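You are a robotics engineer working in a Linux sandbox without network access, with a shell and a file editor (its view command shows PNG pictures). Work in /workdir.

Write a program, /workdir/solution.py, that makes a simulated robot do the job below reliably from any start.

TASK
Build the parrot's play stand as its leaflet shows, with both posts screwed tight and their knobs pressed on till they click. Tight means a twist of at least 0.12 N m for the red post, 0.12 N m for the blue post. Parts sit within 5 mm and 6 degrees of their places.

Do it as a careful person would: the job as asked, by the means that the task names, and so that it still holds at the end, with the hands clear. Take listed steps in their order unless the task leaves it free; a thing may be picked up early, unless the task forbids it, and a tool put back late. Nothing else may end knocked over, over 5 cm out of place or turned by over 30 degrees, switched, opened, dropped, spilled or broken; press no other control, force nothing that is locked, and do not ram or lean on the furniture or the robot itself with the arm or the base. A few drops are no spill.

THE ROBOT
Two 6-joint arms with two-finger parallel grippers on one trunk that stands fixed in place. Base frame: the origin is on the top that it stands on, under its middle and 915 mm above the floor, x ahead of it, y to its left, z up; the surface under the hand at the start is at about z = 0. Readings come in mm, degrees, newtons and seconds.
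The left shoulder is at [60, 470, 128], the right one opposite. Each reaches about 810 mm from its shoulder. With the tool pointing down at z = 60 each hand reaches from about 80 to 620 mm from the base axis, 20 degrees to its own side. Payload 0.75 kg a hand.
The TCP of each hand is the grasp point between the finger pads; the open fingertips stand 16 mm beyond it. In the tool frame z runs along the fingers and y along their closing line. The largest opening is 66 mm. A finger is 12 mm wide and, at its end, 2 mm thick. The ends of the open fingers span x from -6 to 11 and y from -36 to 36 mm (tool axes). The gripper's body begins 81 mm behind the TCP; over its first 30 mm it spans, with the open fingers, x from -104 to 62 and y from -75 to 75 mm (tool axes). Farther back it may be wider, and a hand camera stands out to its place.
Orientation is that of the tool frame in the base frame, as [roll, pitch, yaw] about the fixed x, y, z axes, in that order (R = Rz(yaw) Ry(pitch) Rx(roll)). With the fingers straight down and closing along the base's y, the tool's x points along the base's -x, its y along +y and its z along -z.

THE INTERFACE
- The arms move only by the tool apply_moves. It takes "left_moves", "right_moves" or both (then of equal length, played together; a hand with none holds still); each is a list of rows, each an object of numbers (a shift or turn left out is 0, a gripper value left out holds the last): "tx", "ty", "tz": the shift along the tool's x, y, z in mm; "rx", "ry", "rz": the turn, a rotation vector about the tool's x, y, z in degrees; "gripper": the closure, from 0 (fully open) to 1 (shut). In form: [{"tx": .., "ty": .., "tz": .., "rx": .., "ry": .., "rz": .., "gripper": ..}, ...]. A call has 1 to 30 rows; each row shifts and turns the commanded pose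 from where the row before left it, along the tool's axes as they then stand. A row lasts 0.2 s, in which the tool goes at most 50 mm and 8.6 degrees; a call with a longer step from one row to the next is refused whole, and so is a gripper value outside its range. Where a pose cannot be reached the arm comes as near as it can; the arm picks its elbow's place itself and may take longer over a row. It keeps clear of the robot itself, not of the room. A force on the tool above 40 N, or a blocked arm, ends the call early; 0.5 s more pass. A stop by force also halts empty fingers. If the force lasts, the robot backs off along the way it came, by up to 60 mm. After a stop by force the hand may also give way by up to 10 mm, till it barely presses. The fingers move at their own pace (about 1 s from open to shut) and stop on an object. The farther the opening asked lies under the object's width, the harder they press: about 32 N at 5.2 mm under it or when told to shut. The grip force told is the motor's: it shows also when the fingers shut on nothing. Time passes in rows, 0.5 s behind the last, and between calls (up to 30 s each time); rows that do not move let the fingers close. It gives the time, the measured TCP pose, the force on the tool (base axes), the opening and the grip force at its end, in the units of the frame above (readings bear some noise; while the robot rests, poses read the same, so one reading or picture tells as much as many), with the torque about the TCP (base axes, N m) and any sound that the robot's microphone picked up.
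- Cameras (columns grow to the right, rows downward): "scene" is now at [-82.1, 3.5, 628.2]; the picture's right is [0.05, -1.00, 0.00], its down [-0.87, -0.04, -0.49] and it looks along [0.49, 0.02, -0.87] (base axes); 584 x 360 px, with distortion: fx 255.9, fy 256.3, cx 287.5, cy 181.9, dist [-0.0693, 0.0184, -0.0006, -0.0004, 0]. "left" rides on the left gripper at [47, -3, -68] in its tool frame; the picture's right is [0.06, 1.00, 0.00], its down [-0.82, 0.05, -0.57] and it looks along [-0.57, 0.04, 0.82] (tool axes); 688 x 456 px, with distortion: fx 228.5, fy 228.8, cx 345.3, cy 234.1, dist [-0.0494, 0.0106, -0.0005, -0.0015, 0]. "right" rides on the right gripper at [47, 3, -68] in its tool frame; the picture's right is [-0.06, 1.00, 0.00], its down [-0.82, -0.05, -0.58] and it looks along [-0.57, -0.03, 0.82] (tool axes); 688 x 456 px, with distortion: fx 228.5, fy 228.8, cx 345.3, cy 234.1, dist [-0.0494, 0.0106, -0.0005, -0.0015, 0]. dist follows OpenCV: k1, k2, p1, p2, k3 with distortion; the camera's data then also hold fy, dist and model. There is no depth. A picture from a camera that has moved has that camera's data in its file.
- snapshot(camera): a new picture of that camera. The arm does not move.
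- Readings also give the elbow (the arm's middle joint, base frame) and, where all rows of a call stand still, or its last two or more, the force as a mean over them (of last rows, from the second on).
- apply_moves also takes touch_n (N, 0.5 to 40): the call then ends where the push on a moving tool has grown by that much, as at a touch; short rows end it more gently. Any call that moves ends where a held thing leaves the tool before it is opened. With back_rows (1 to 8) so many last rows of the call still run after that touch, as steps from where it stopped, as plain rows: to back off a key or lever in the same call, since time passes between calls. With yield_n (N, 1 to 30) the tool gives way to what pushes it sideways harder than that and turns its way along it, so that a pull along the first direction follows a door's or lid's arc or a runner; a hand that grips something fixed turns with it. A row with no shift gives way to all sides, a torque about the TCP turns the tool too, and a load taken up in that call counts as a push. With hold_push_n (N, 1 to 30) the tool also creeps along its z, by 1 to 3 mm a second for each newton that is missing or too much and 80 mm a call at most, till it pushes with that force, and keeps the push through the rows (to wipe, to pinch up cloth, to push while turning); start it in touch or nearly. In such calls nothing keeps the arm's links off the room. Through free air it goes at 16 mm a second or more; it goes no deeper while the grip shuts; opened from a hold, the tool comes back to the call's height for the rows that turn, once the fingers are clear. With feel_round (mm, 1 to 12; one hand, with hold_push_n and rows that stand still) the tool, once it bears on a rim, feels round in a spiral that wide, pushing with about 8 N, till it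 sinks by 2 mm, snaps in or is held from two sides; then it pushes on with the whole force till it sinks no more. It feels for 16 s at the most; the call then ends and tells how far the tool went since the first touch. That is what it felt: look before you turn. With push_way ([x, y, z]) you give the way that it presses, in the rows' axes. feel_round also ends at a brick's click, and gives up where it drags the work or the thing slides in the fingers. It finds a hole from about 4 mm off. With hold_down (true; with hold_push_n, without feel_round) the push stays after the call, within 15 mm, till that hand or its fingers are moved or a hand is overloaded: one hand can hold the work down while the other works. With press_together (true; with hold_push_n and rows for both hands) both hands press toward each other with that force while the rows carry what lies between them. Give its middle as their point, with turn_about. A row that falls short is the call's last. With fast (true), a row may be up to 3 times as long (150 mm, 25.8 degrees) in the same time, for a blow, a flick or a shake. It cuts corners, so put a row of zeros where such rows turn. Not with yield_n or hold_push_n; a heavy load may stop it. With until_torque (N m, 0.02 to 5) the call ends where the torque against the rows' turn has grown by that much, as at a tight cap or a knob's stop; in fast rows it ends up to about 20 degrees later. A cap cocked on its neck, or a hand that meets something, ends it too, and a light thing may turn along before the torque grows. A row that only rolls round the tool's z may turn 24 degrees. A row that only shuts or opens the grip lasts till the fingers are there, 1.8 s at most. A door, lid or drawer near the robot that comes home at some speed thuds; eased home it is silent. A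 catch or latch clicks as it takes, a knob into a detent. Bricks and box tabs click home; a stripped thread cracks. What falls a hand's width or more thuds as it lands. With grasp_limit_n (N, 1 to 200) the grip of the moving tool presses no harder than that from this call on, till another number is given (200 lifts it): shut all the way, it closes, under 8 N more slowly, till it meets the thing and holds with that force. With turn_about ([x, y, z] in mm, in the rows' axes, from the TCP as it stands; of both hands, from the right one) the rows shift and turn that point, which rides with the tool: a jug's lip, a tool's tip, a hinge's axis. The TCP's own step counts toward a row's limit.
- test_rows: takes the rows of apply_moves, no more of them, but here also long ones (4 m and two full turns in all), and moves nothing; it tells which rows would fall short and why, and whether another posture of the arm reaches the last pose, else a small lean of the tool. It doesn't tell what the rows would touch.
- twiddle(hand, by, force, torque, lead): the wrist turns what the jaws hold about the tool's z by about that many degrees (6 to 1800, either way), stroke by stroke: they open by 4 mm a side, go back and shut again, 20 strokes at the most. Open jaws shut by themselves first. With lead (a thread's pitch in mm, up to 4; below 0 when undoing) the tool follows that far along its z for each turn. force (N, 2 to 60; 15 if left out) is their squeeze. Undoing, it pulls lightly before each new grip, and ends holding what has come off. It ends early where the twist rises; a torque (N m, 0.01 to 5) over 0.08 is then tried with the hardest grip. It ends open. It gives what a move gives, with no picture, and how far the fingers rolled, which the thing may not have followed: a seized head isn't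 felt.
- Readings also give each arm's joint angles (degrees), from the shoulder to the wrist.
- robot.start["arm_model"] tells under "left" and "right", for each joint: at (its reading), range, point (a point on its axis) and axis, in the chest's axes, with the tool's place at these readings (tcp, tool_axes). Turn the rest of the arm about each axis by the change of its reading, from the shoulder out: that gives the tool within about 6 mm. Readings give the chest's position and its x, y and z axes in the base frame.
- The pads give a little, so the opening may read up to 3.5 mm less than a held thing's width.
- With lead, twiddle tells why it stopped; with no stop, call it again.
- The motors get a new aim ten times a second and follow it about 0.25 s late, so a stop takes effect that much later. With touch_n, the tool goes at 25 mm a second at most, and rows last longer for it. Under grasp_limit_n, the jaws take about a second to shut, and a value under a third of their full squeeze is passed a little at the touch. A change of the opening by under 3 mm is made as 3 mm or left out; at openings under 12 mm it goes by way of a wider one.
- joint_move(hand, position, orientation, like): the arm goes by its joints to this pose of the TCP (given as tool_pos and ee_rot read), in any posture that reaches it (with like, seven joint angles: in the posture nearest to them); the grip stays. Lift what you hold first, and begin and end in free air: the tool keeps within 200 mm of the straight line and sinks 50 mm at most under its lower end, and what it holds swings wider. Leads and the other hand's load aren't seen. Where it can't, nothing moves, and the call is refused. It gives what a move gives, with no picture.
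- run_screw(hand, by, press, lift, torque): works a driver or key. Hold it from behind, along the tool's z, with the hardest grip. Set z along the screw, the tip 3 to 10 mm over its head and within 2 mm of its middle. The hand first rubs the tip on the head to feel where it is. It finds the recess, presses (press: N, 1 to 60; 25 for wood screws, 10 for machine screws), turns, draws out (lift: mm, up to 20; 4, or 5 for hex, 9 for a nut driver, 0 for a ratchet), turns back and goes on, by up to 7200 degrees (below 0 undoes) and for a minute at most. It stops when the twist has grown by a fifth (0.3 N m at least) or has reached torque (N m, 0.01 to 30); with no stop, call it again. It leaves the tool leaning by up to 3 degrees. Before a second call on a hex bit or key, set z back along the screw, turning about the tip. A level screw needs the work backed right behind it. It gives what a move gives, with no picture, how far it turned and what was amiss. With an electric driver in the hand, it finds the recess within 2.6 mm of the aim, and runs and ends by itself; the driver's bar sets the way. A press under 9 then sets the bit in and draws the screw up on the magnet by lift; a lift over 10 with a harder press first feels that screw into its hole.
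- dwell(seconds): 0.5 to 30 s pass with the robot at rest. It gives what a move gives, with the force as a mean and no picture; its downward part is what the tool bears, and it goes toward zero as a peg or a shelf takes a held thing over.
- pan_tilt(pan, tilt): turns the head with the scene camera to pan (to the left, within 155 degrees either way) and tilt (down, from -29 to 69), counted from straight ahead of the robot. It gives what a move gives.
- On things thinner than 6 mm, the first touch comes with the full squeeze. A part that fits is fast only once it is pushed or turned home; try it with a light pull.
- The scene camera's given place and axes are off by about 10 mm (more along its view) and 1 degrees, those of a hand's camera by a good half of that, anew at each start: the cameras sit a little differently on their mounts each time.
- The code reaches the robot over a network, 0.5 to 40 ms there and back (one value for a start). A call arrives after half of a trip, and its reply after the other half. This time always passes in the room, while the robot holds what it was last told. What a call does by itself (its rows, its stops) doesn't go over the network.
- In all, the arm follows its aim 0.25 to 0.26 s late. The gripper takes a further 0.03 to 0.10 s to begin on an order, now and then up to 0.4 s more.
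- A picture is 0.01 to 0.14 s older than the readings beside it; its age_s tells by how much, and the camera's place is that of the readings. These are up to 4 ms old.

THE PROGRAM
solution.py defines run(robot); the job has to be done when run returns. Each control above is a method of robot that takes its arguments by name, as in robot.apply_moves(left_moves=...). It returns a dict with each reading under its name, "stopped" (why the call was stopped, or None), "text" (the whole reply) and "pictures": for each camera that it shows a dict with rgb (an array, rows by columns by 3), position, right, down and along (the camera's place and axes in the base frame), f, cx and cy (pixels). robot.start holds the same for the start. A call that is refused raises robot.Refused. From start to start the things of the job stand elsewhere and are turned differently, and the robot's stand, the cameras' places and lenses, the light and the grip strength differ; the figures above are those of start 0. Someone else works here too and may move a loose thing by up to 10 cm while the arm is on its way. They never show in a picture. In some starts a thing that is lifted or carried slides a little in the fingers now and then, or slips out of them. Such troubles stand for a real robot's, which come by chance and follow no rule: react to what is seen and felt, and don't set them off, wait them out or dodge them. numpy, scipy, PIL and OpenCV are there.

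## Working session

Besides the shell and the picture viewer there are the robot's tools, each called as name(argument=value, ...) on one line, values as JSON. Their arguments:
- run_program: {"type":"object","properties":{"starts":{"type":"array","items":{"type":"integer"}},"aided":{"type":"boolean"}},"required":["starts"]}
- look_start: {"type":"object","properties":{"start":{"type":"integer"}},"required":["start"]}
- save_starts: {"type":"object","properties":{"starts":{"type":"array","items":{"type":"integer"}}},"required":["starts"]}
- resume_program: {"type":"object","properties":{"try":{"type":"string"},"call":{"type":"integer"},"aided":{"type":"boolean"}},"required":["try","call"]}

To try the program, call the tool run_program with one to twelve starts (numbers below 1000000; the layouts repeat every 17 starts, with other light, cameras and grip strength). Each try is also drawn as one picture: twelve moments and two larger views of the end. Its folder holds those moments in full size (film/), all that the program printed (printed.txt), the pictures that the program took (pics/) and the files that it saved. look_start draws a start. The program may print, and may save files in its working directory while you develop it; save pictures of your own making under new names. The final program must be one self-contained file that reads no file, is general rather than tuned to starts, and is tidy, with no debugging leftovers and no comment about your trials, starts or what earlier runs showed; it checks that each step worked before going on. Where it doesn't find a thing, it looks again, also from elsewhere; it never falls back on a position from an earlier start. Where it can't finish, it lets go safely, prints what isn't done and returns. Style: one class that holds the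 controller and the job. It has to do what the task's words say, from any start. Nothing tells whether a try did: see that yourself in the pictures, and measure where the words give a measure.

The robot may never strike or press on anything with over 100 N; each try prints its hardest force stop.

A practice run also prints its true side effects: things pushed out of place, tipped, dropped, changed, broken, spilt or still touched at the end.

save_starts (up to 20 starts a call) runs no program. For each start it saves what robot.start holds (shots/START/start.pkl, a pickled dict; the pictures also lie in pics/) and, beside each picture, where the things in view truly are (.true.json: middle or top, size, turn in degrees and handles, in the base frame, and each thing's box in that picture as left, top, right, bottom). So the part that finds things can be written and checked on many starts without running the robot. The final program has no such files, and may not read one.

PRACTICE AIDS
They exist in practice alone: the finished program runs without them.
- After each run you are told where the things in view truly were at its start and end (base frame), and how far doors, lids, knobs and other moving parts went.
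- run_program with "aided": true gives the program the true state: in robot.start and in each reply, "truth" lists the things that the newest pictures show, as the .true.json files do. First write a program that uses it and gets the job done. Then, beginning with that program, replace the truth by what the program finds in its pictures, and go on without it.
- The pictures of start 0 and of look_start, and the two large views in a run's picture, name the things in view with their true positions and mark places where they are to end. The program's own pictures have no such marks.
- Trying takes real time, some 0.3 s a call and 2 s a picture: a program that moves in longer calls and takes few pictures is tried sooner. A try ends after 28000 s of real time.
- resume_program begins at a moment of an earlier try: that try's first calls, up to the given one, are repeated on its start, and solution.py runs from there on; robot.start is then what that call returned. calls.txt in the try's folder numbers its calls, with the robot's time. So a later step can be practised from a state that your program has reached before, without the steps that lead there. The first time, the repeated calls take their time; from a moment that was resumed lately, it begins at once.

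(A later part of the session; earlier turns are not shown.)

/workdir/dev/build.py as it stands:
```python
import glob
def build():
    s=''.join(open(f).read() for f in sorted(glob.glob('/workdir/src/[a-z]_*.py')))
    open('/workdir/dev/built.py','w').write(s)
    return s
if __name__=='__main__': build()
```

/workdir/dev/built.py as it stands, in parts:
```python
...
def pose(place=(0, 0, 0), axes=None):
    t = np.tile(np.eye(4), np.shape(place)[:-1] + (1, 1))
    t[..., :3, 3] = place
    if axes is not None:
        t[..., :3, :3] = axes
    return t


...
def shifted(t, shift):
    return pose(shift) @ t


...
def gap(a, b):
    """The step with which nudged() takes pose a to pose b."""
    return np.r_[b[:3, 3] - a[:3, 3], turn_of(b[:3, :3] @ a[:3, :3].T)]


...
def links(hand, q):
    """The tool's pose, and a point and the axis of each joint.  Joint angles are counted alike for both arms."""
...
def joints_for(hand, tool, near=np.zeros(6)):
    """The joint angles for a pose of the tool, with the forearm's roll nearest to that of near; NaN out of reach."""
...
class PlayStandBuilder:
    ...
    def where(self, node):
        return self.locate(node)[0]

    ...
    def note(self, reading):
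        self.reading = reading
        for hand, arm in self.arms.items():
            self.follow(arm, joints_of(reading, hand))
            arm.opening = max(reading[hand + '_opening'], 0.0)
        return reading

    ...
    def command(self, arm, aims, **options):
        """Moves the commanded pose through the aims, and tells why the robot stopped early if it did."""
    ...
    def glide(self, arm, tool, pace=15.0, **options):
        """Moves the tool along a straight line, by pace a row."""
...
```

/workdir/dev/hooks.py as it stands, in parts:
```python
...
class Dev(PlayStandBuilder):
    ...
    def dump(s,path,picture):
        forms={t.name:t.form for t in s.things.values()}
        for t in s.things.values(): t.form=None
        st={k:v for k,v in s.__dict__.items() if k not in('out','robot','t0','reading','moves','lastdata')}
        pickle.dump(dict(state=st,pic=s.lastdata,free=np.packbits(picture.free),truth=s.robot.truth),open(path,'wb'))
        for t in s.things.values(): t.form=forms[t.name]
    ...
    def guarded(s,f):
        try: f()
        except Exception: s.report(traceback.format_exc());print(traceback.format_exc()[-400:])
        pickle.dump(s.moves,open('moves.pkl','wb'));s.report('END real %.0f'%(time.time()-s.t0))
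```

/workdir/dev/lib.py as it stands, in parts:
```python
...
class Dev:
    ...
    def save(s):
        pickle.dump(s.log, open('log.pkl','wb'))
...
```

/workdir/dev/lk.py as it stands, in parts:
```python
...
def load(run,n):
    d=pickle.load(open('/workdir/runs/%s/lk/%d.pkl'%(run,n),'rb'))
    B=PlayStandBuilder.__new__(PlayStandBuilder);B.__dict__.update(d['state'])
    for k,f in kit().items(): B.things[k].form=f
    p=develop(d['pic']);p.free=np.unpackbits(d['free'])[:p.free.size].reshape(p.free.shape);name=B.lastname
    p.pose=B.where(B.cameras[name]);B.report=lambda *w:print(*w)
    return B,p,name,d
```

```bash
cd /workdir/dev; cat > st.py <<'E'
from core import *
import glob,re
rows=[]
for run in sys.argv[1:]:
    d='/workdir/runs/'+run
    lks=sorted(int(os.path.basename(f)[:-4]) for f in glob.glob(d+'/lk/*.pkl'))
    for l in open(d+'/out.txt'):
        m=re.match(r'\s*(\d+).*want \[(.*)\] got \[(.*)\]',l)
        if not m: continue
        n=int(m[1]);w=np.array(m[2].split(),float);g=np.array(m[3].split(),float)
        prev=[k for k in lks if k<n]
        if not prev: continue
        st=pickle.load(open(d+'/lk/%d.pkl'%prev[-1],'rb'))['state'];arm=[a for a in st['arms'].values() if a.held][0]
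        rows.append(np.r_[w,g,arm.lead,n-prev[-1],arm.q,joints_for(arm.hand,arm.aim,arm.q)-arm.q])
R=np.array(rows);np.save('creeps.npy',R);print(R.shape)
w,g,ld,n=R[:,:6],R[:,6:12],R[:,12:18],R[:,18]
for j in range(6):
    s=np.sign(w[:,j]);e=g[:,j]-w[:,j];o='J%d'%(j+1)
    for nm,k,sg in (('idle',s==0,np.sign(ld[:,j])),('same',(s!=0)&(s==np.sign(ld[:,j])),s),('rev',(s!=0)&(s!=np.sign(ld[:,j])),s)):
        o+='  %s n%3d mean %5.2f sd %4.2f'%(nm,k.sum(),(e*sg)[k].mean(),(e*sg)[k].std())
    print(o)
for lo,hi in ((1,2),(3,4),(5,7),(8,30)):
    k=(n>=lo)&(n<=hi);print(lo,hi,k.sum(),np.sqrt(((g-w)[k]**2).mean(0)))
E
python3 st.py 029_start1 031_start1 032_start1 033_start1 034_start1 035_start1 036_start0 036_start2 036_start4 036_start12
```

```text
(170, 31)
J1  idle n170 mean  0.04 sd 0.10  same n  0 mean   nan sd  nan  rev n  0 mean   nan sd  nan
J2  idle n 81 mean  0.10 sd 0.15  same n 32 mean  0.04 sd 0.17  rev n 57 mean  0.04 sd 0.20
J3  idle n168 mean  0.12 sd 0.24  same n  1 mean  0.08 sd 0.00  rev n  1 mean -0.43 sd 0.00
J4  idle n 27 mean  0.07 sd 0.47  same n 60 mean  0.18 sd 0.40  rev n 83 mean  0.00 sd 0.41
J5  idle n 29 mean  0.07 sd 0.19  same n 73 mean  0.02 sd 0.25  rev n 68 mean  0.01 sd 0.26
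J6  idle n 63 mean  0.17 sd 0.31  same n 45 mean  0.06 sd 0.36  rev n 62 mean -0.01 sd 0.39
1 2 55 [0.08 0.1  0.08 0.42 0.22 0.43]
3 4 49 [0.1  0.17 0.23 0.43 0.24 0.31]
5 7 28 [0.16 0.29 0.39 0.54 0.29 0.45]
8 30 38 [0.08 0.21 0.37 0.35 0.26 0.26]/workdir/dev/st.py:20: RuntimeWarning: Mean of empty slice.
  o+='  %s n%3d mean %5.2f sd %4.2f'%(nm,k.sum(),(e*sg)[k].mean(),(e*sg)[k].std())
numpy/_core/_methods.py:144: RuntimeWarning: invalid value encountered in scalar divide
  ret = ret.dtype.type(ret / rcount)
numpy/_core/_methods.py:222: RuntimeWarning: Degrees of freedom <= 0 for slice
  ret = _var(a, axis=axis, dtype=dtype, out=out, ddof=ddof,
numpy/_core/_methods.py:180: RuntimeWarning: invalid value encountered in divide
  arrmean = um.true_divide(arrmean, div, out=arrmean,
numpy/_core/_methods.py:214: RuntimeWarning: invalid value encountered in scalar divide
  ret = ret.dtype.type(ret / rcount)
```

```bash
cd /workdir/dev; cat > st2.py <<'E'
from core import *
R=np.load('creeps.npy');w,g,ld,n,q,off=R[:,:6],R[:,6:12],R[:,12:18],R[:,18],R[:,19:25],R[:,25:31]
T0=links('left',q+w)[0];T1=links('left',q+g)[0]
e=np.array([gap(a,b) for a,b in zip(T0,T1)])
for k in (1,2,3,4,5,6): 
    m=n==k;print(k,m.sum(),'rms',np.sqrt((e[m]**2).mean(0)),'med',np.median(np.abs(e[m]),0))
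for i in np.flatnonzero(n<=2)[:28]: print(int(n[i]),'J5 %3d'%q[i,4],w[i,1:],g[i],'ld',ld[i,3:].round())
E
python3 st2.py; grep -n "def creep" -A10 ../src_035/g_motion.py | head -14
```

```text
1 12 rms [0.85 0.53 0.83 0.23 0.18 0.21] med [0.46 0.4  0.46 0.15 0.1  0.06]
2 43 rms [0.64 0.62 1.26 0.26 0.26 0.2 ] med [0.39 0.4  0.75 0.18 0.17 0.11]
3 33 rms [1.11 0.73 1.33 0.21 0.26 0.34] med [0.73 0.43 0.75 0.14 0.16 0.23]
4 16 rms [1.44 1.4  1.89 0.27 0.29 0.27] med [0.95 0.57 1.05 0.1  0.19 0.19]
5 10 rms [1.85 2.21 0.61 0.3  0.31 0.36] med [0.9  1.5  0.36 0.24 0.2  0.1 ]
6 9 rms [0.73 0.81 2.13 0.34 0.31 0.33] med [0.48 0.49 1.03 0.26 0.32 0.2 ]
2 J5 -29 [-0.   -0.    0.41 -0.45 -0.39] [-0.1  0.  -0.1  0.  -0.9 -0.1] ld [-1. -1. -1.]
2 J5 -30 [-0.   -0.   -0.    0.44  0.43] [ 0.   0.  -0.1  0.4  0.8  0.5] ld [-1.  1.  1.]
2 J5  18 [ 0.25 -0.    0.59 -0.31 -0.  ] [ 0.   0.3  0.1  0.9 -0.2 -0.5] ld [ 1. -1. -1.]
1 J5  18 [-0.   -0.   -0.   -0.   -0.55] [ 0.   0.   0.1  0.5 -0.4 -0.7] ld [ 1. -1. -1.]
2 J5  17 [-0.   -0.   -0.3   0.15 -0.  ] [ 0.   0.   0.2 -0.7  0.1  0.1] ld [ 1. -1. -1.]
2 J5  65 [-0.   -0.   -0.22 -0.33 -0.21] [ 0.  -0.3  0.1 -0.2 -0.5  0. ] ld [-1. -1.  1.]
2 J5  71 [-0.   -0.   -0.    0.17 -0.04] [ 0.1  0.  -0.1 -0.2  0.2  0. ] ld [-0. -1.  0.]
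2 J5  79 [-0.   -0.    0.51 -0.1  -0.12] [ 0.   0.1  0.   0.1 -0.3  0. ] ld [-1. -1. -1.]
2 J5  79 [-0.23 -0.   -0.   -0.2  -0.  ] [ 0.  -0.5  0.   0.2 -0.4  0. ] ld [ 1.  1. -1.]
2 J5  79 [-0.   -0.   -0.   -0.18 -0.07] [ 0.   0.3  0.  -0.2 -0.1 -0.2] ld [-1.  1. -1.]
2 J5  61 [-0.   -0.   -0.   -0.35 -0.08] [ 0.   0.3  0.   0.1 -0.3 -0.2] ld [-0. -1.  1.]
1 J5  61 [-0.   -0.   -0.19 -0.    0.32] [ 0.1  0.   0.  -0.4  0.   0.5] ld [-1. -1.  1.]
1 J5  61 [-0.   -0.    0.14  0.07 -0.  ] [ 0.  -0.2  0.   0.  -0.1  0.1] ld [-1. -1.  1.]
1 J5  61 [-0.   -0.    0.12  0.08 -0.12] [ 0.   0.   0.1  0.4  0.  -0.2] ld [1. 1. 1.]
2 J5  72 [ 0.15 -0.    0.33 -0.22 -0.  ] [ 0.   0.3  0.   0.3 -0.3 -0.3] ld [-1. -1. -1.]
2 J5  30 [-0.   -0.    0.12 -0.    0.45] [0.  0.  0.  0.1 0.  0. ] ld [-1. -1.  1.]
2 J5  93 [-0.   -0.    0.13 -0.    0.7 ] [ 0.   0.   0.   0.  -0.1  0.7] ld [1. 0. 1.]
2 J5 -27 [-0.22 -0.   -0.76  0.55  0.73] [-0.1 -0.3  0.  -1.3  1.   1.1] ld [-1.  1.  1.]
2 J5 -27 [-0.   -0.   -0.69  0.49  0.59] [ 0.   0.1  0.  -0.5  0.5  0.4] ld [ 1. -1.  1.]
2 J5 -19 [-0.   -0.   -0.8  -0.    0.25] [-0.1  0.  -0.1 -0.4  0.   0. ] ld [-1.  1.  1.]
1 J5 -19 [-0.   -0.   -0.    0.22  0.35] [ 0.   0.  -0.1  0.1  0.   0. ] ld [-1.  1.  1.]
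2 J5 -19 [-0.   -0.   -0.31  0.37 -0.  ] [-0.1  0.1  0.  -1.5  0.4  1.5] ld [-1.  1.  1.]
1 J5 -18 [-0.   -0.    0.26  0.26 -0.52] [-0.1  0.   0.  -0.2  0.4  0.2] ld [-1.  1.  1.]
2 J5 -19 [-0.   -0.   -0.99 -0.37  1.69] [ 0.1  0.   0.1 -1.  -0.4  1.1] ld [-0. -1.  1.]
2 J5 -20 [-0.   -0.   -0.32 -0.29 -0.  ] [ 0.   0.1  0.  -0.3 -0.1  0.7] ld [-1. -1.  1.]
2 J5 -20 [-0.   -0.    0.29 -0.21 -0.63] [ 0.   0.   0.2 -0.1 -0.2  0. ] ld [-1. -1.  1.]
2 J5 -20 [-0.   -0.   -0.   -0.45 -0.22] [ 0.   0.   0.   0.  -0.4 -0.3] ld [ 1. -1. -1.]
1 J5 -19 [-0.   -0.    0.77 -0.   -0.51] [0.  0.  0.  0.1 0.1 0. ] ld [ 1.  1. -1.]
188:    def creep(self, arm, change):
189-        """Turns some joints a little and leaves the others stuck, in calls so short that the aim hardly scatters."""
190-        lead = np.sign(change)
191-        aim = joints_for(arm.hand, arm.aim, arm.q)
192-        goal = np.where((lead == 0) | (lead == arm.lead), aim + change, self.ahead(arm, arm.q + change, lead)[0])
193-        arm.lead = np.where(lead == 0, arm.lead, lead)
194-        step = gap(arm.aim, links(arm.hand, goal)[0])
195-        for q in np.linspace(aim, goal, int((length(step[:3]) + 3 * length(step[3:])) / 2.2) + 2)[1:]:
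196-            self.expect_free(self.command(arm, [links(arm.hand, q)[0]]))
197-
198-    def grip(self, arm, opening, **options):
```

```bash
cd /workdir; cat > solution.py <<'E'
import sys; sys.path.insert(0,'/workdir/dev')
from hooks import *
def run(robot):
    B=Dev(robot,'/workdir/runs/036_start4/cp/138.pkl')
    arm=B.arms['left'];L=[]
    def T(): 
        r=B.reading;return pose(r['left_tool_pos'],Rotation.from_euler('xyz',r['left_ee_rot'],degrees=True).as_matrix())
    def go(change,calls,rows=1,tag=''):
        aim=joints_for('left',arm.aim,arm.q);t0=T();q0=arm.q
        qs=np.linspace(aim,aim+change,calls*rows+1)[1:]
        for k in range(calls): B.command(arm,list(links('left',qs[k*rows:(k+1)*rows])[0]))
        t1=T();q1=arm.q
        B.note(B.robot.dwell(seconds=1.5))
        L.append((tag,change,q0,q1,arm.q,t0,t1,T()))
    def f():
        rng=np.random.default_rng(1);E=np.eye(6)
        for rep in range(7):
            B.glide(arm,shifted(B.where(arm.tool),48*Z));B.glide(arm,shifted(B.where(arm.tool),-8*Z),4.0)
            for k in range(6):
                mode=(k+rep)%3
                go(0.75*E[1],(1,3,1)[mode],(1,1,4)[mode],'drop%d'%mode)
                s=rng.choice([-1,1])
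                if k%2: go(0.25*s*E[4],1,1,'j5')
                else: go(0.002*s*E[4],1,1,'nil')
        pickle.dump(L,open('L.pkl','wb'))
    B.guarded(f)
E
python3 dev/build.py >/dev/null
```

```text
(no output)
```

resume_program(try="036_start4", call=138)

```text
start 4: the program ran to its end; ended at 449 s after 210 calls; force stops 0; side effects: gym blue post is still touched; picture: runs/037_start4/film.png
truly, at the start (base frame, mm): play stand base middle [238.0, -112.0, 18.0], turned -3.0 degrees; ladder side middle [349.0, -360.0, 72.0], turned 6.0 degrees; ladder side middle [408.0, -354.0, 72.0], turned 6.0 degrees; ladder rung middle [244.0, -316.0, 12.0], turned -84.0 degrees; ladder rung middle [250.0, -375.0, 12.0], turned -84.0 degrees; ladder rung middle [256.0, -435.0, 12.0], turned -84.0 degrees; ladder rung middle [261.0, -495.0, 12.0], turned -84.0 degrees; treat cup middle [183.0, 290.0, 22.0], turned -89.0 degrees; treat cup middle [185.0, 200.0, 22.0], turned -89.0 degrees; yellow chew ring middle [400.0, -475.0, 13.0], turned -84.0 degrees; green chew ring middle [269.0, 167.0, 13.0], turned -89.0 degrees; perch middle [275.0, 105.0, 14.0], turned 1.0 degrees; red post middle [356.0, 294.0, 111.0], turned -89.0 degrees; red knob middle [268.0, 302.0, 18.0], turned -89.0 degrees; blue post middle [358.0, 219.0, 111.0], turned -89.0 degrees; blue knob middle [269.0, 240.0, 18.0], turned -89.0 degrees
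truly, at the end (base frame, mm): play stand base middle [236.0, -102.0, 18.0], turned -6.0 degrees; ladder side middle [349.0, -360.0, 72.0], turned 6.0 degrees; ladder side middle [408.0, -354.0, 72.0], turned 6.0 degrees; ladder rung middle [244.0, -316.0, 12.0], turned -84.0 degrees; ladder rung middle [250.0, -375.0, 12.0], turned -84.0 degrees; ladder rung middle [256.0, -435.0, 12.0], turned -84.0 degrees; ladder rung middle [261.0, -495.0, 12.0], turned -84.0 degrees; treat cup middle [183.0, 290.0, 22.0], turned -89.0 degrees; treat cup middle [185.0, 200.0, 22.0], turned -89.0 degrees; yellow chew ring middle [400.0, -475.0, 13.0], turned -84.0 degrees; green chew ring middle [269.0, 167.0, 13.0], turned -89.0 degrees; perch middle [275.0, 105.0, 14.0], turned 1.0 degrees; red post middle [136.0, -20.0, 115.0], turned -114.0 degrees; red knob middle [268.0, 302.0, 18.0], turned -89.0 degrees; blue post middle [353.0, -45.0, 84.0], turned -110.0 degrees; blue knob middle [269.0, 240.0, 18.0], turned -89.0 degrees
```

```bash
cd /workdir/dev; cat > st3.py <<'E'
from core import *
L=pickle.load(open('/workdir/runs/037_start4/L.pkl','rb'))
for tag in ('drop0','drop1','drop2','j5','nil'):
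    S=[l for l in L if l[0]==tag]
    e=np.array([l[3]-l[2]-l[1] for l in S]);c=np.array([l[4]-l[3] for l in S])
    d=np.array([gap(l[5],l[6]) for l in S]);dd=np.array([gap(l[6],l[7]) for l in S])
    print(tag,len(S),'q err sd',e.std(0),'mean',e.mean(0),'creep rms',np.sqrt((c**2).mean(0)))
    print('     tool sd',d.std(0),'later',np.sqrt((dd**2).mean(0)))
for l in L[:26]: print(l[0],l[1][4],l[3]-l[2],l[4]-l[3])
E
python3 st3.py; tail -3 ../runs/037_start4/out.txt | cut -c1-200; grep -c TEXT ../runs/037_start4/out.txt
```

```text
drop0 14 q err sd [0.05 0.2  0.08 1.23 0.22 1.21] mean [ 0.01 -0.14  0.04 -0.78 -0.08  0.78] creep rms [0.05 0.05 0.06 0.34 0.08 0.22]
     tool sd [0.7  0.74 2.42 0.36 0.18 0.23] later [0.19 0.26 0.54 0.13 0.09 0.08]
drop1 14 q err sd [0.03 0.18 0.24 1.64 0.21 1.49] mean [ 0.01 -0.16  0.   -0.3   0.06  0.13] creep rms [0.03 0.06 0.04 0.37 0.06 0.21]
     tool sd [1.   0.82 2.68 0.31 0.26 0.32] later [0.17 0.24 0.48 0.11 0.11 0.12]
drop2 14 q err sd [0.05 0.21 0.13 1.4  0.25 1.17] mean [ 0.01 -0.11 -0.    0.16 -0.14 -0.11] creep rms [0.04 0.05 0.05 0.34 0.1  0.27]
     tool sd [0.7  0.71 2.63 0.42 0.27 0.33] later [0.13 0.24 0.5  0.13 0.05 0.08]
j5 21 q err sd [0.03 0.03 0.04 0.87 0.22 0.69] mean [ 0.    0.01  0.01  0.34  0.06 -0.35] creep rms [0.03 0.05 0.07 0.24 0.07 0.16]
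     tool sd [0.69 0.46 0.56 0.21 0.15 0.22] later [0.13 0.2  0.37 0.1  0.06 0.08]
nil 21 q err sd [0.   0.03 0.   0.02 0.   0.  ] mean [ 0.    0.01  0.   -0.    0.    0.  ] creep rms [0.   0.04 0.05 0.07 0.04 0.  ]
     tool sd [0.07 0.07 0.09 0.02 0.01 0.02] later [0.14 0.1  0.29 0.04 0.05 0.08]
drop0 0.0 [ 0.   0.8  0.3  0.1 -0.6  0.3] [0.  0.  0.  0.1 0.3 0. ]
nil -0.002 [0. 0. 0. 0. 0. 0.] [0. 0. 0. 0. 0. 0.]
drop1 0.0 [ 0.   0.8  0.  -0.7  0.1  0.4] [0. 0. 0. 0. 0. 0.]
j5 0.25 [ 0.   0.   0.1  1.9  0.  -1.5] [ 0.   0.  -0.1  0.7  0.2 -0.5]
drop2 0.0 [ 0.   0.9  0.  -2.  -0.5  1.5] [ 0.   0.   0.  -0.3  0.2  0.3]
nil 0.002 [0. 0. 0. 0. 0. 0.] [0.  0.1 0.  0.  0.  0. ]
drop0 0.0 [ 0.   0.5  0.  -0.4  0.1  0.3] [ 0.   0.1  0.1 -0.7  0.   0.6]
j5 0.25 [ 0.   0.   0.   2.9  0.3 -2.3] [0.  0.  0.  0.1 0.  0. ]
drop1 0.0 [ 0.   0.5  0.  -1.7  0.   1.2] [0. 0. 0. 0. 0. 0.]
nil -0.002 [0. 0. 0. 0. 0. 0.] [0.  0.  0.1 0.  0.  0. ]
drop2 0.0 [ 0.2  0.5 -0.1  0.8 -0.6 -0.4] [ 0.   0.   0.   0.3  0.  -0.2]
j5 -0.25 [ 0.   0.  -0.1  0.1  0.1 -0.3] [-0.1  0.  -0.1  0.2  0.  -0.1]
drop1 0.0 [ 0.   0.6  0.2  1.4 -0.3 -1.3] [ 0.   0.1  0.   0.4  0.1 -0.2]
nil 0.002 [0. 0. 0. 0. 0. 0.] [0.  0.  0.1 0.  0.  0. ]
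drop2 0.0 [ 0.   0.7  0.   0.5  0.  -0.6] [0.1 0.1 0.  0.  0.  0. ]
j5 0.25 [ 0.   0.   0.   0.5  0.5 -0.5] [0.  0.  0.  0.  0.1 0. ]
drop0 0.0 [ 0.   0.6  0.  -2.4 -0.1  2.2] [0. 0. 0. 0. 0. 0.]
nil -0.002 [0.  0.1 0.  0.  0.  0. ] [0.  0.  0.  0.3 0.  0. ]
drop1 0.0 [ 0.   0.7  0.1 -2.7 -0.1  2. ] [ 0.   0.1  0.  -0.3  0.   0.2]
j5 -0.25 [0.  0.  0.1 0.  0.  0. ] [-0.1  0.   0.   0.1  0.   0. ]
drop2 0.0 [ 0.   0.3 -0.1  2.6  0.  -2. ] [ 0.   0.1 -0.1  0.1  0.  -0.1]
nil 0.002 [0. 0. 0. 0. 0. 0.] [0. 0. 0. 0. 0. 0.]
drop0 0.0 [ 0.   0.3  0.  -3.  -0.5  2.6] [ 0.   0.  -0.1 -0.2 -0.1  0.1]
j5 -0.25 [ 0.   0.   0.   0.2  0.  -0.1] [ 0.   0.1 -0.1  0.   0.   0. ]
drop2 0.0 [ 0.   0.8  0.   1.6 -0.3 -1.2] [0. 0. 0. 0. 0. 0.]
nil -0.002 [0. 0. 0. 0. 0. 0.] [0.  0.1 0.  0.  0.  0. ]
 348   449 END real 339
0
```

```bash
cd /workdir; python3 - <<'E'
s=open('solution.py').read()
a=s.index("        for rep in range(7)");b=s.index("        pickle.dump")
s=s[:a]+'''        B.glide(arm,shifted(B.where(arm.tool),90*Z));go(1.5*E[4],1,1,'x')
        for rep in range(14):
            go(0.24*E[4],1,1,'a1');go(0.24*E[4],3,1,'a3');go(0.24*E[4],8,1,'a8');go(0.24*E[4],1,8,'r8')
'''+s[b:]
s=s.replace("        B.note(B.robot.dwell(seconds=1.5))\n","")
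open('solution.py','w').write(s)
E
```

```text
(no output)
```

resume_program(try="036_start4", call=138)

```text
start 4: the program ran to its end; ended at 325 s after 184 calls; force stops 0; side effects: gym blue post is still touched; picture: runs/038_start4/film.png
truly, at the start (base frame, mm): play stand base middle [238.0, -112.0, 18.0], turned -3.0 degrees; ladder side middle [349.0, -360.0, 72.0], turned 6.0 degrees; ladder side middle [408.0, -354.0, 72.0], turned 6.0 degrees; ladder rung middle [244.0, -316.0, 12.0], turned -84.0 degrees; ladder rung middle [250.0, -375.0, 12.0], turned -84.0 degrees; ladder rung middle [256.0, -435.0, 12.0], turned -84.0 degrees; ladder rung middle [261.0, -495.0, 12.0], turned -84.0 degrees; treat cup middle [183.0, 290.0, 22.0], turned -89.0 degrees; treat cup middle [185.0, 200.0, 22.0], turned -89.0 degrees; yellow chew ring middle [400.0, -475.0, 13.0], turned -84.0 degrees; green chew ring middle [269.0, 167.0, 13.0], turned -89.0 degrees; perch middle [275.0, 105.0, 14.0], turned 1.0 degrees; red post middle [356.0, 294.0, 111.0], turned -89.0 degrees; red knob middle [268.0, 302.0, 18.0], turned -89.0 degrees; blue post middle [358.0, 219.0, 111.0], turned -89.0 degrees; blue knob middle [269.0, 240.0, 18.0], turned -89.0 degrees
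truly, at the end (base frame, mm): play stand base middle [236.0, -102.0, 18.0], turned -6.0 degrees; ladder side middle [349.0, -360.0, 72.0], turned 6.0 degrees; ladder side middle [408.0, -354.0, 72.0], turned 6.0 degrees; ladder rung middle [244.0, -316.0, 12.0], turned -84.0 degrees; ladder rung middle [250.0, -375.0, 12.0], turned -84.0 degrees; ladder rung middle [256.0, -435.0, 12.0], turned -84.0 degrees; ladder rung middle [261.0, -495.0, 12.0], turned -84.0 degrees; treat cup middle [183.0, 290.0, 22.0], turned -89.0 degrees; treat cup middle [185.0, 200.0, 22.0], turned -89.0 degrees; yellow chew ring middle [400.0, -475.0, 13.0], turned -84.0 degrees; green chew ring middle [269.0, 167.0, 13.0], turned -89.0 degrees; perch middle [275.0, 105.0, 14.0], turned 1.0 degrees; red post middle [136.0, -20.0, 115.0], turned -114.0 degrees; red knob middle [268.0, 302.0, 18.0], turned -89.0 degrees; blue post middle [369.0, -22.0, 218.0], turned -87.0 degrees; blue knob middle [269.0, 240.0, 18.0], turned -89.0 degrees
```

```bash
cd /workdir/dev; sed -i "s/037_start4/038_start4/; s/('drop0','drop1','drop2','j5','nil')/('a1','a3','a8','r8')/; s/L\[:26\]/L[:0]/" st3.py; python3 st3.py;tail -1 ../runs/038_start4/out.txt
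```

```text
a1 14 q err sd [0.03 0.03 0.08 3.45 0.17 3.48] mean [ 0.01 -0.01  0.02 -0.48 -0.16  0.48] creep rms [0. 0. 0. 0. 0. 0.]
     tool sd [0.48 0.48 0.55 0.19 0.07 0.14] later [0. 0. 0. 0. 0. 0.]
a3 14 q err sd [0.07 0.03 0.09 2.66 0.25 2.61] mean [-0.02 -0.01  0.02 -0.93 -0.12  0.89] creep rms [0. 0. 0. 0. 0. 0.]
     tool sd [0.62 0.7  0.5  0.14 0.22 0.28] later [0. 0. 0. 0. 0. 0.]
a8 14 q err sd [0.07 0.06 0.08 6.   0.28 5.88] mean [-0.02 -0.05  0.01 -3.84 -0.08  3.77] creep rms [0. 0. 0. 0. 0. 0.]
     tool sd [1.   0.92 0.8  0.2  0.18 0.34] later [0. 0. 0. 0. 0. 0.]
r8 14 q err sd [0.05 0.03 0.06 3.91 0.22 3.93] mean [ 0.   -0.01  0.01 -1.69 -0.2   1.79] creep rms [0. 0. 0. 0. 0. 0.]
     tool sd [0.63 0.49 0.36 0.14 0.16 0.17] later [0. 0. 0. 0. 0. 0.]
 322   325 END real 178
```

```bash
cd /workdir
sed -n '100,115p' src/b_shapes.py; grep -n "left at" runs/03[1-6]*/out.txt | cut -c1-110 | head -30; grep -h "TEXT" runs/036_start4/out.txt | grep -v "stops so" | cut -c12-230 | sort | uniq | head
```

```text
def sphere_gaps(spheres, others):
    """The distance from each sphere to the nearest of the others."""
    squares = (spheres[..., :3] ** 2).sum(-1)[..., None] + (others[:, :3] ** 2).sum(-1) - 2 * spheres[..., :3] @ others[:, :3].T
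    return (np.sqrt(np.maximum(squares, 0)) - spheres[..., 3:] - others[:, 3]).min(-1)


def shape(edges=(), rods=(), ball=None, solids=(), probes=(), period=0, rest=0.0):
    """period is the turn about z after which it looks the same (0: any), rest the height of its origin on a top."""
    corners = np.array([solid.middle + sign * solid.half for solid in solids for sign in (-1, 1)] or [np.zeros(3)])
    middle, half = (corners.max(0) + corners.min(0)) / 2, np.ptp(corners, axis=0) / 2
    return Record(edges=np.vstack([np.zeros((0, 15)), *edges]), rods=np.vstack([np.zeros((0, 9)), *rods]), ball=ball,
                  solids=solids, beads=np.vstack([np.zeros((0, 4)), *map(beads, solids)]), middle=middle, half=half,
                  radius=length(half) + 2, probes=probes, period=period, rest=rest)


runs/031_start1/out.txt:52: 312   352 left at [ 0.73  1.08 -0.31 -0.17 -0.17 -0.3 ]
runs/031_start1/out.txt:115: 418   440 left at [0.62 0.82 0.47 2.06 2.32 0.15]
runs/032_start1/out.txt:82: 593   576 left at [ 0.41  0.84  0.28 -0.   -0.2  -0.32]
runs/033_start1/out.txt:37: 649   623 left at [ 0.07  0.7   1.75  0.21  0.01 -0.18]
runs/034_start1/out.txt:69: 769   736 left at [ 0.24  0.12  1.84  0.21 -0.37  0.08]
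runs/034_start1/out.txt:141: 869   832 left at [-0.27 -0.08 -1.2   0.03  0.17 -0.16]
runs/035_start1/out.txt:49: 932   889 left at [ 0.23 -0.27  2.19 -0.24  0.85 -0.27]
runs/035_start1/out.txt:71: 957   918 left at [ 0.   -0.52  0.35 -0.66 -0.06 -0.02]
runs/035_start1/out.txt:95: 986   948 left at [-0.46  0.7   0.21 -0.24  0.15  0.19]
runs/035_start1/out.txt:119:1014   979 left at [ 0.13 -1.55  0.2  -0.85 -0.24 -0.1 ]
runs/035_start1/out.txt:141:1039  1008 left at [ 0.14  1.56 -0.45 -0.94 -0.28 -0.31]
runs/035_start1/out.txt:180:1092  1052 left at [-0.49  2.06 -0.65  0.56  0.75 -0.01]
runs/035_start1/out.txt:207:1125  1092 left at [-0.    0.83 -0.87  0.96  0.56  0.36]
runs/036_start0/out.txt:82: 106   105 left at [ 0.84 -0.84  6.77 -0.24  0.2  -0.28]
runs/036_start12/out.txt:87:  95    98 left at [-0.25 -2.17  6.58 -0.3  -0.02  0.05]
runs/036_start2/out.txt:77:  62    72 left at [ 0.68  0.22  6.84 -0.14 -0.32  0.12]
runs/036_start4/out.txt:80:  75    79 left at [ 0.06 -1.35  6.75 -0.03 -0.13  0.03]
runs/036_start4/out.txt:429: 598   472 left at [-0.36 -0.45  0.33  0.37 -2.89 -0.36]
runs/036_start4/out.txt:483: 669   538 left at [-0.3   1.88  0.5   2.57  0.36  0.38]
runs/036_start4/out.txt:628: 875   686 left at [-0.19 -0.16  1.99 -0.67  0.29  0.12]
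runs/036_start4/out.txt:713: 999   796 left at [ 1.22  0.49  1.15  0.24 -0.14 -0.13]
runs/036_start4/out.txt:788:1087   877 left at [ 0.25  4.83  7.96  6.03 -1.06  0.11]
runs/036_start4/out.txt:1005:1343  1107 left at [ 1.11  1.47 -2.83  0.02  0.56 -0.44]
runs/036_start4/out.txt:1058:1380  1140 left at [-0.46 -3.06  2.66  0.98 -1.26 -4.71]
runs/036_start4/out.txt:1194:1480  1231 left at [-1.95  2.69 -0.52  0.48  0.51 -0.18]
runs/036_start4/out.txt:1426:1653  1413 left at [-1.17 -1.62  3.16 -3.22 11.73  0.43]
   TEXT apply_moves heard: snap
   TEXT apply_moves heard: thud
   TEXT apply_moves stopped in row 11 (left hand): the torque grew by the amount asked; the commanded pose is now the measured one
   TEXT apply_moves stopped in row 8 (left hand): the torque grew by the amount asked; the commanded pose is now the measured one
```

```bash
cd /workdir; awk '$1>=1030 && $1<=1087' runs/036_start4/out.txt | grep "aim\|rim\|down" | cut -c1-120 | tail -7; grep "rim\|down" runs/034_start1/out.txt | tail -4 | cut -c1-120;  grep "rim\|down" runs/035_start1/out.txt | head -3 | cut -c1-120; grep "rim\|down" runs/032_start1/out.txt | cut -c1-120
```

```text
1054   859   aim [-1.7  -0.33 -1.25 -0.38  0.04  0.39] 5.4 1.73
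1059   862   aim [ 0.64 -0.94 -1.13 -0.74 -0.07  0.24] 5.27 1.35
1063   864   aim [ 1.53 -0.06  0.48  0.07  0.05  0.17] 4.71 1.53
1068   866   aim [-1.48  0.14 -1.61  0.16  0.02  0.63] 4.24 1.62
1072   868   aim [-1.87  0.17 -1.74  0.16  0.02  0.62] 4.12 1.87
1080   873 rim 16.0 [-0.1   2.16 -3.07  1.53  0.01 -0.02]
1083   874 down [ 0.13  3.72  7.06  5.33 -0.43  0.  ]
 762   731 rim 13 [ 0.85  1.13 -4.65 -0.75  1.52 -0.53]
 765   733 down [ 0.62  0.76  3.86  0.08 -0.29  0.08]
 862   828 rim 15.0 [-0.91  0.51 -2.89 -0.61  0.21 -0.04]
 865   829 down [ 0.01  0.66 -0.79  0.15  0.02 -0.11]
 925   885 rim 16.0 [-0.06 -0.37 -4.8  -0.15 -0.25 -0.05]
 928   886 down [ 0.36 -0.03  0.49 -0.61  0.06 -0.12]
 952   914 rim 14.0 [-0.33 -0.78 -4.09 -1.21  0.04 -0.25]
 522   529 rim 31.0 [ 1.09  0.24 -1.58  1.2  -0.08 -0.14]
 586   571 rim 31.0 [-0.5   0.64 -7.    0.88  0.82  0.2 ]
 589   573 down [ 0.48  1.1   1.16  0.01  0.07 -0.38]
```

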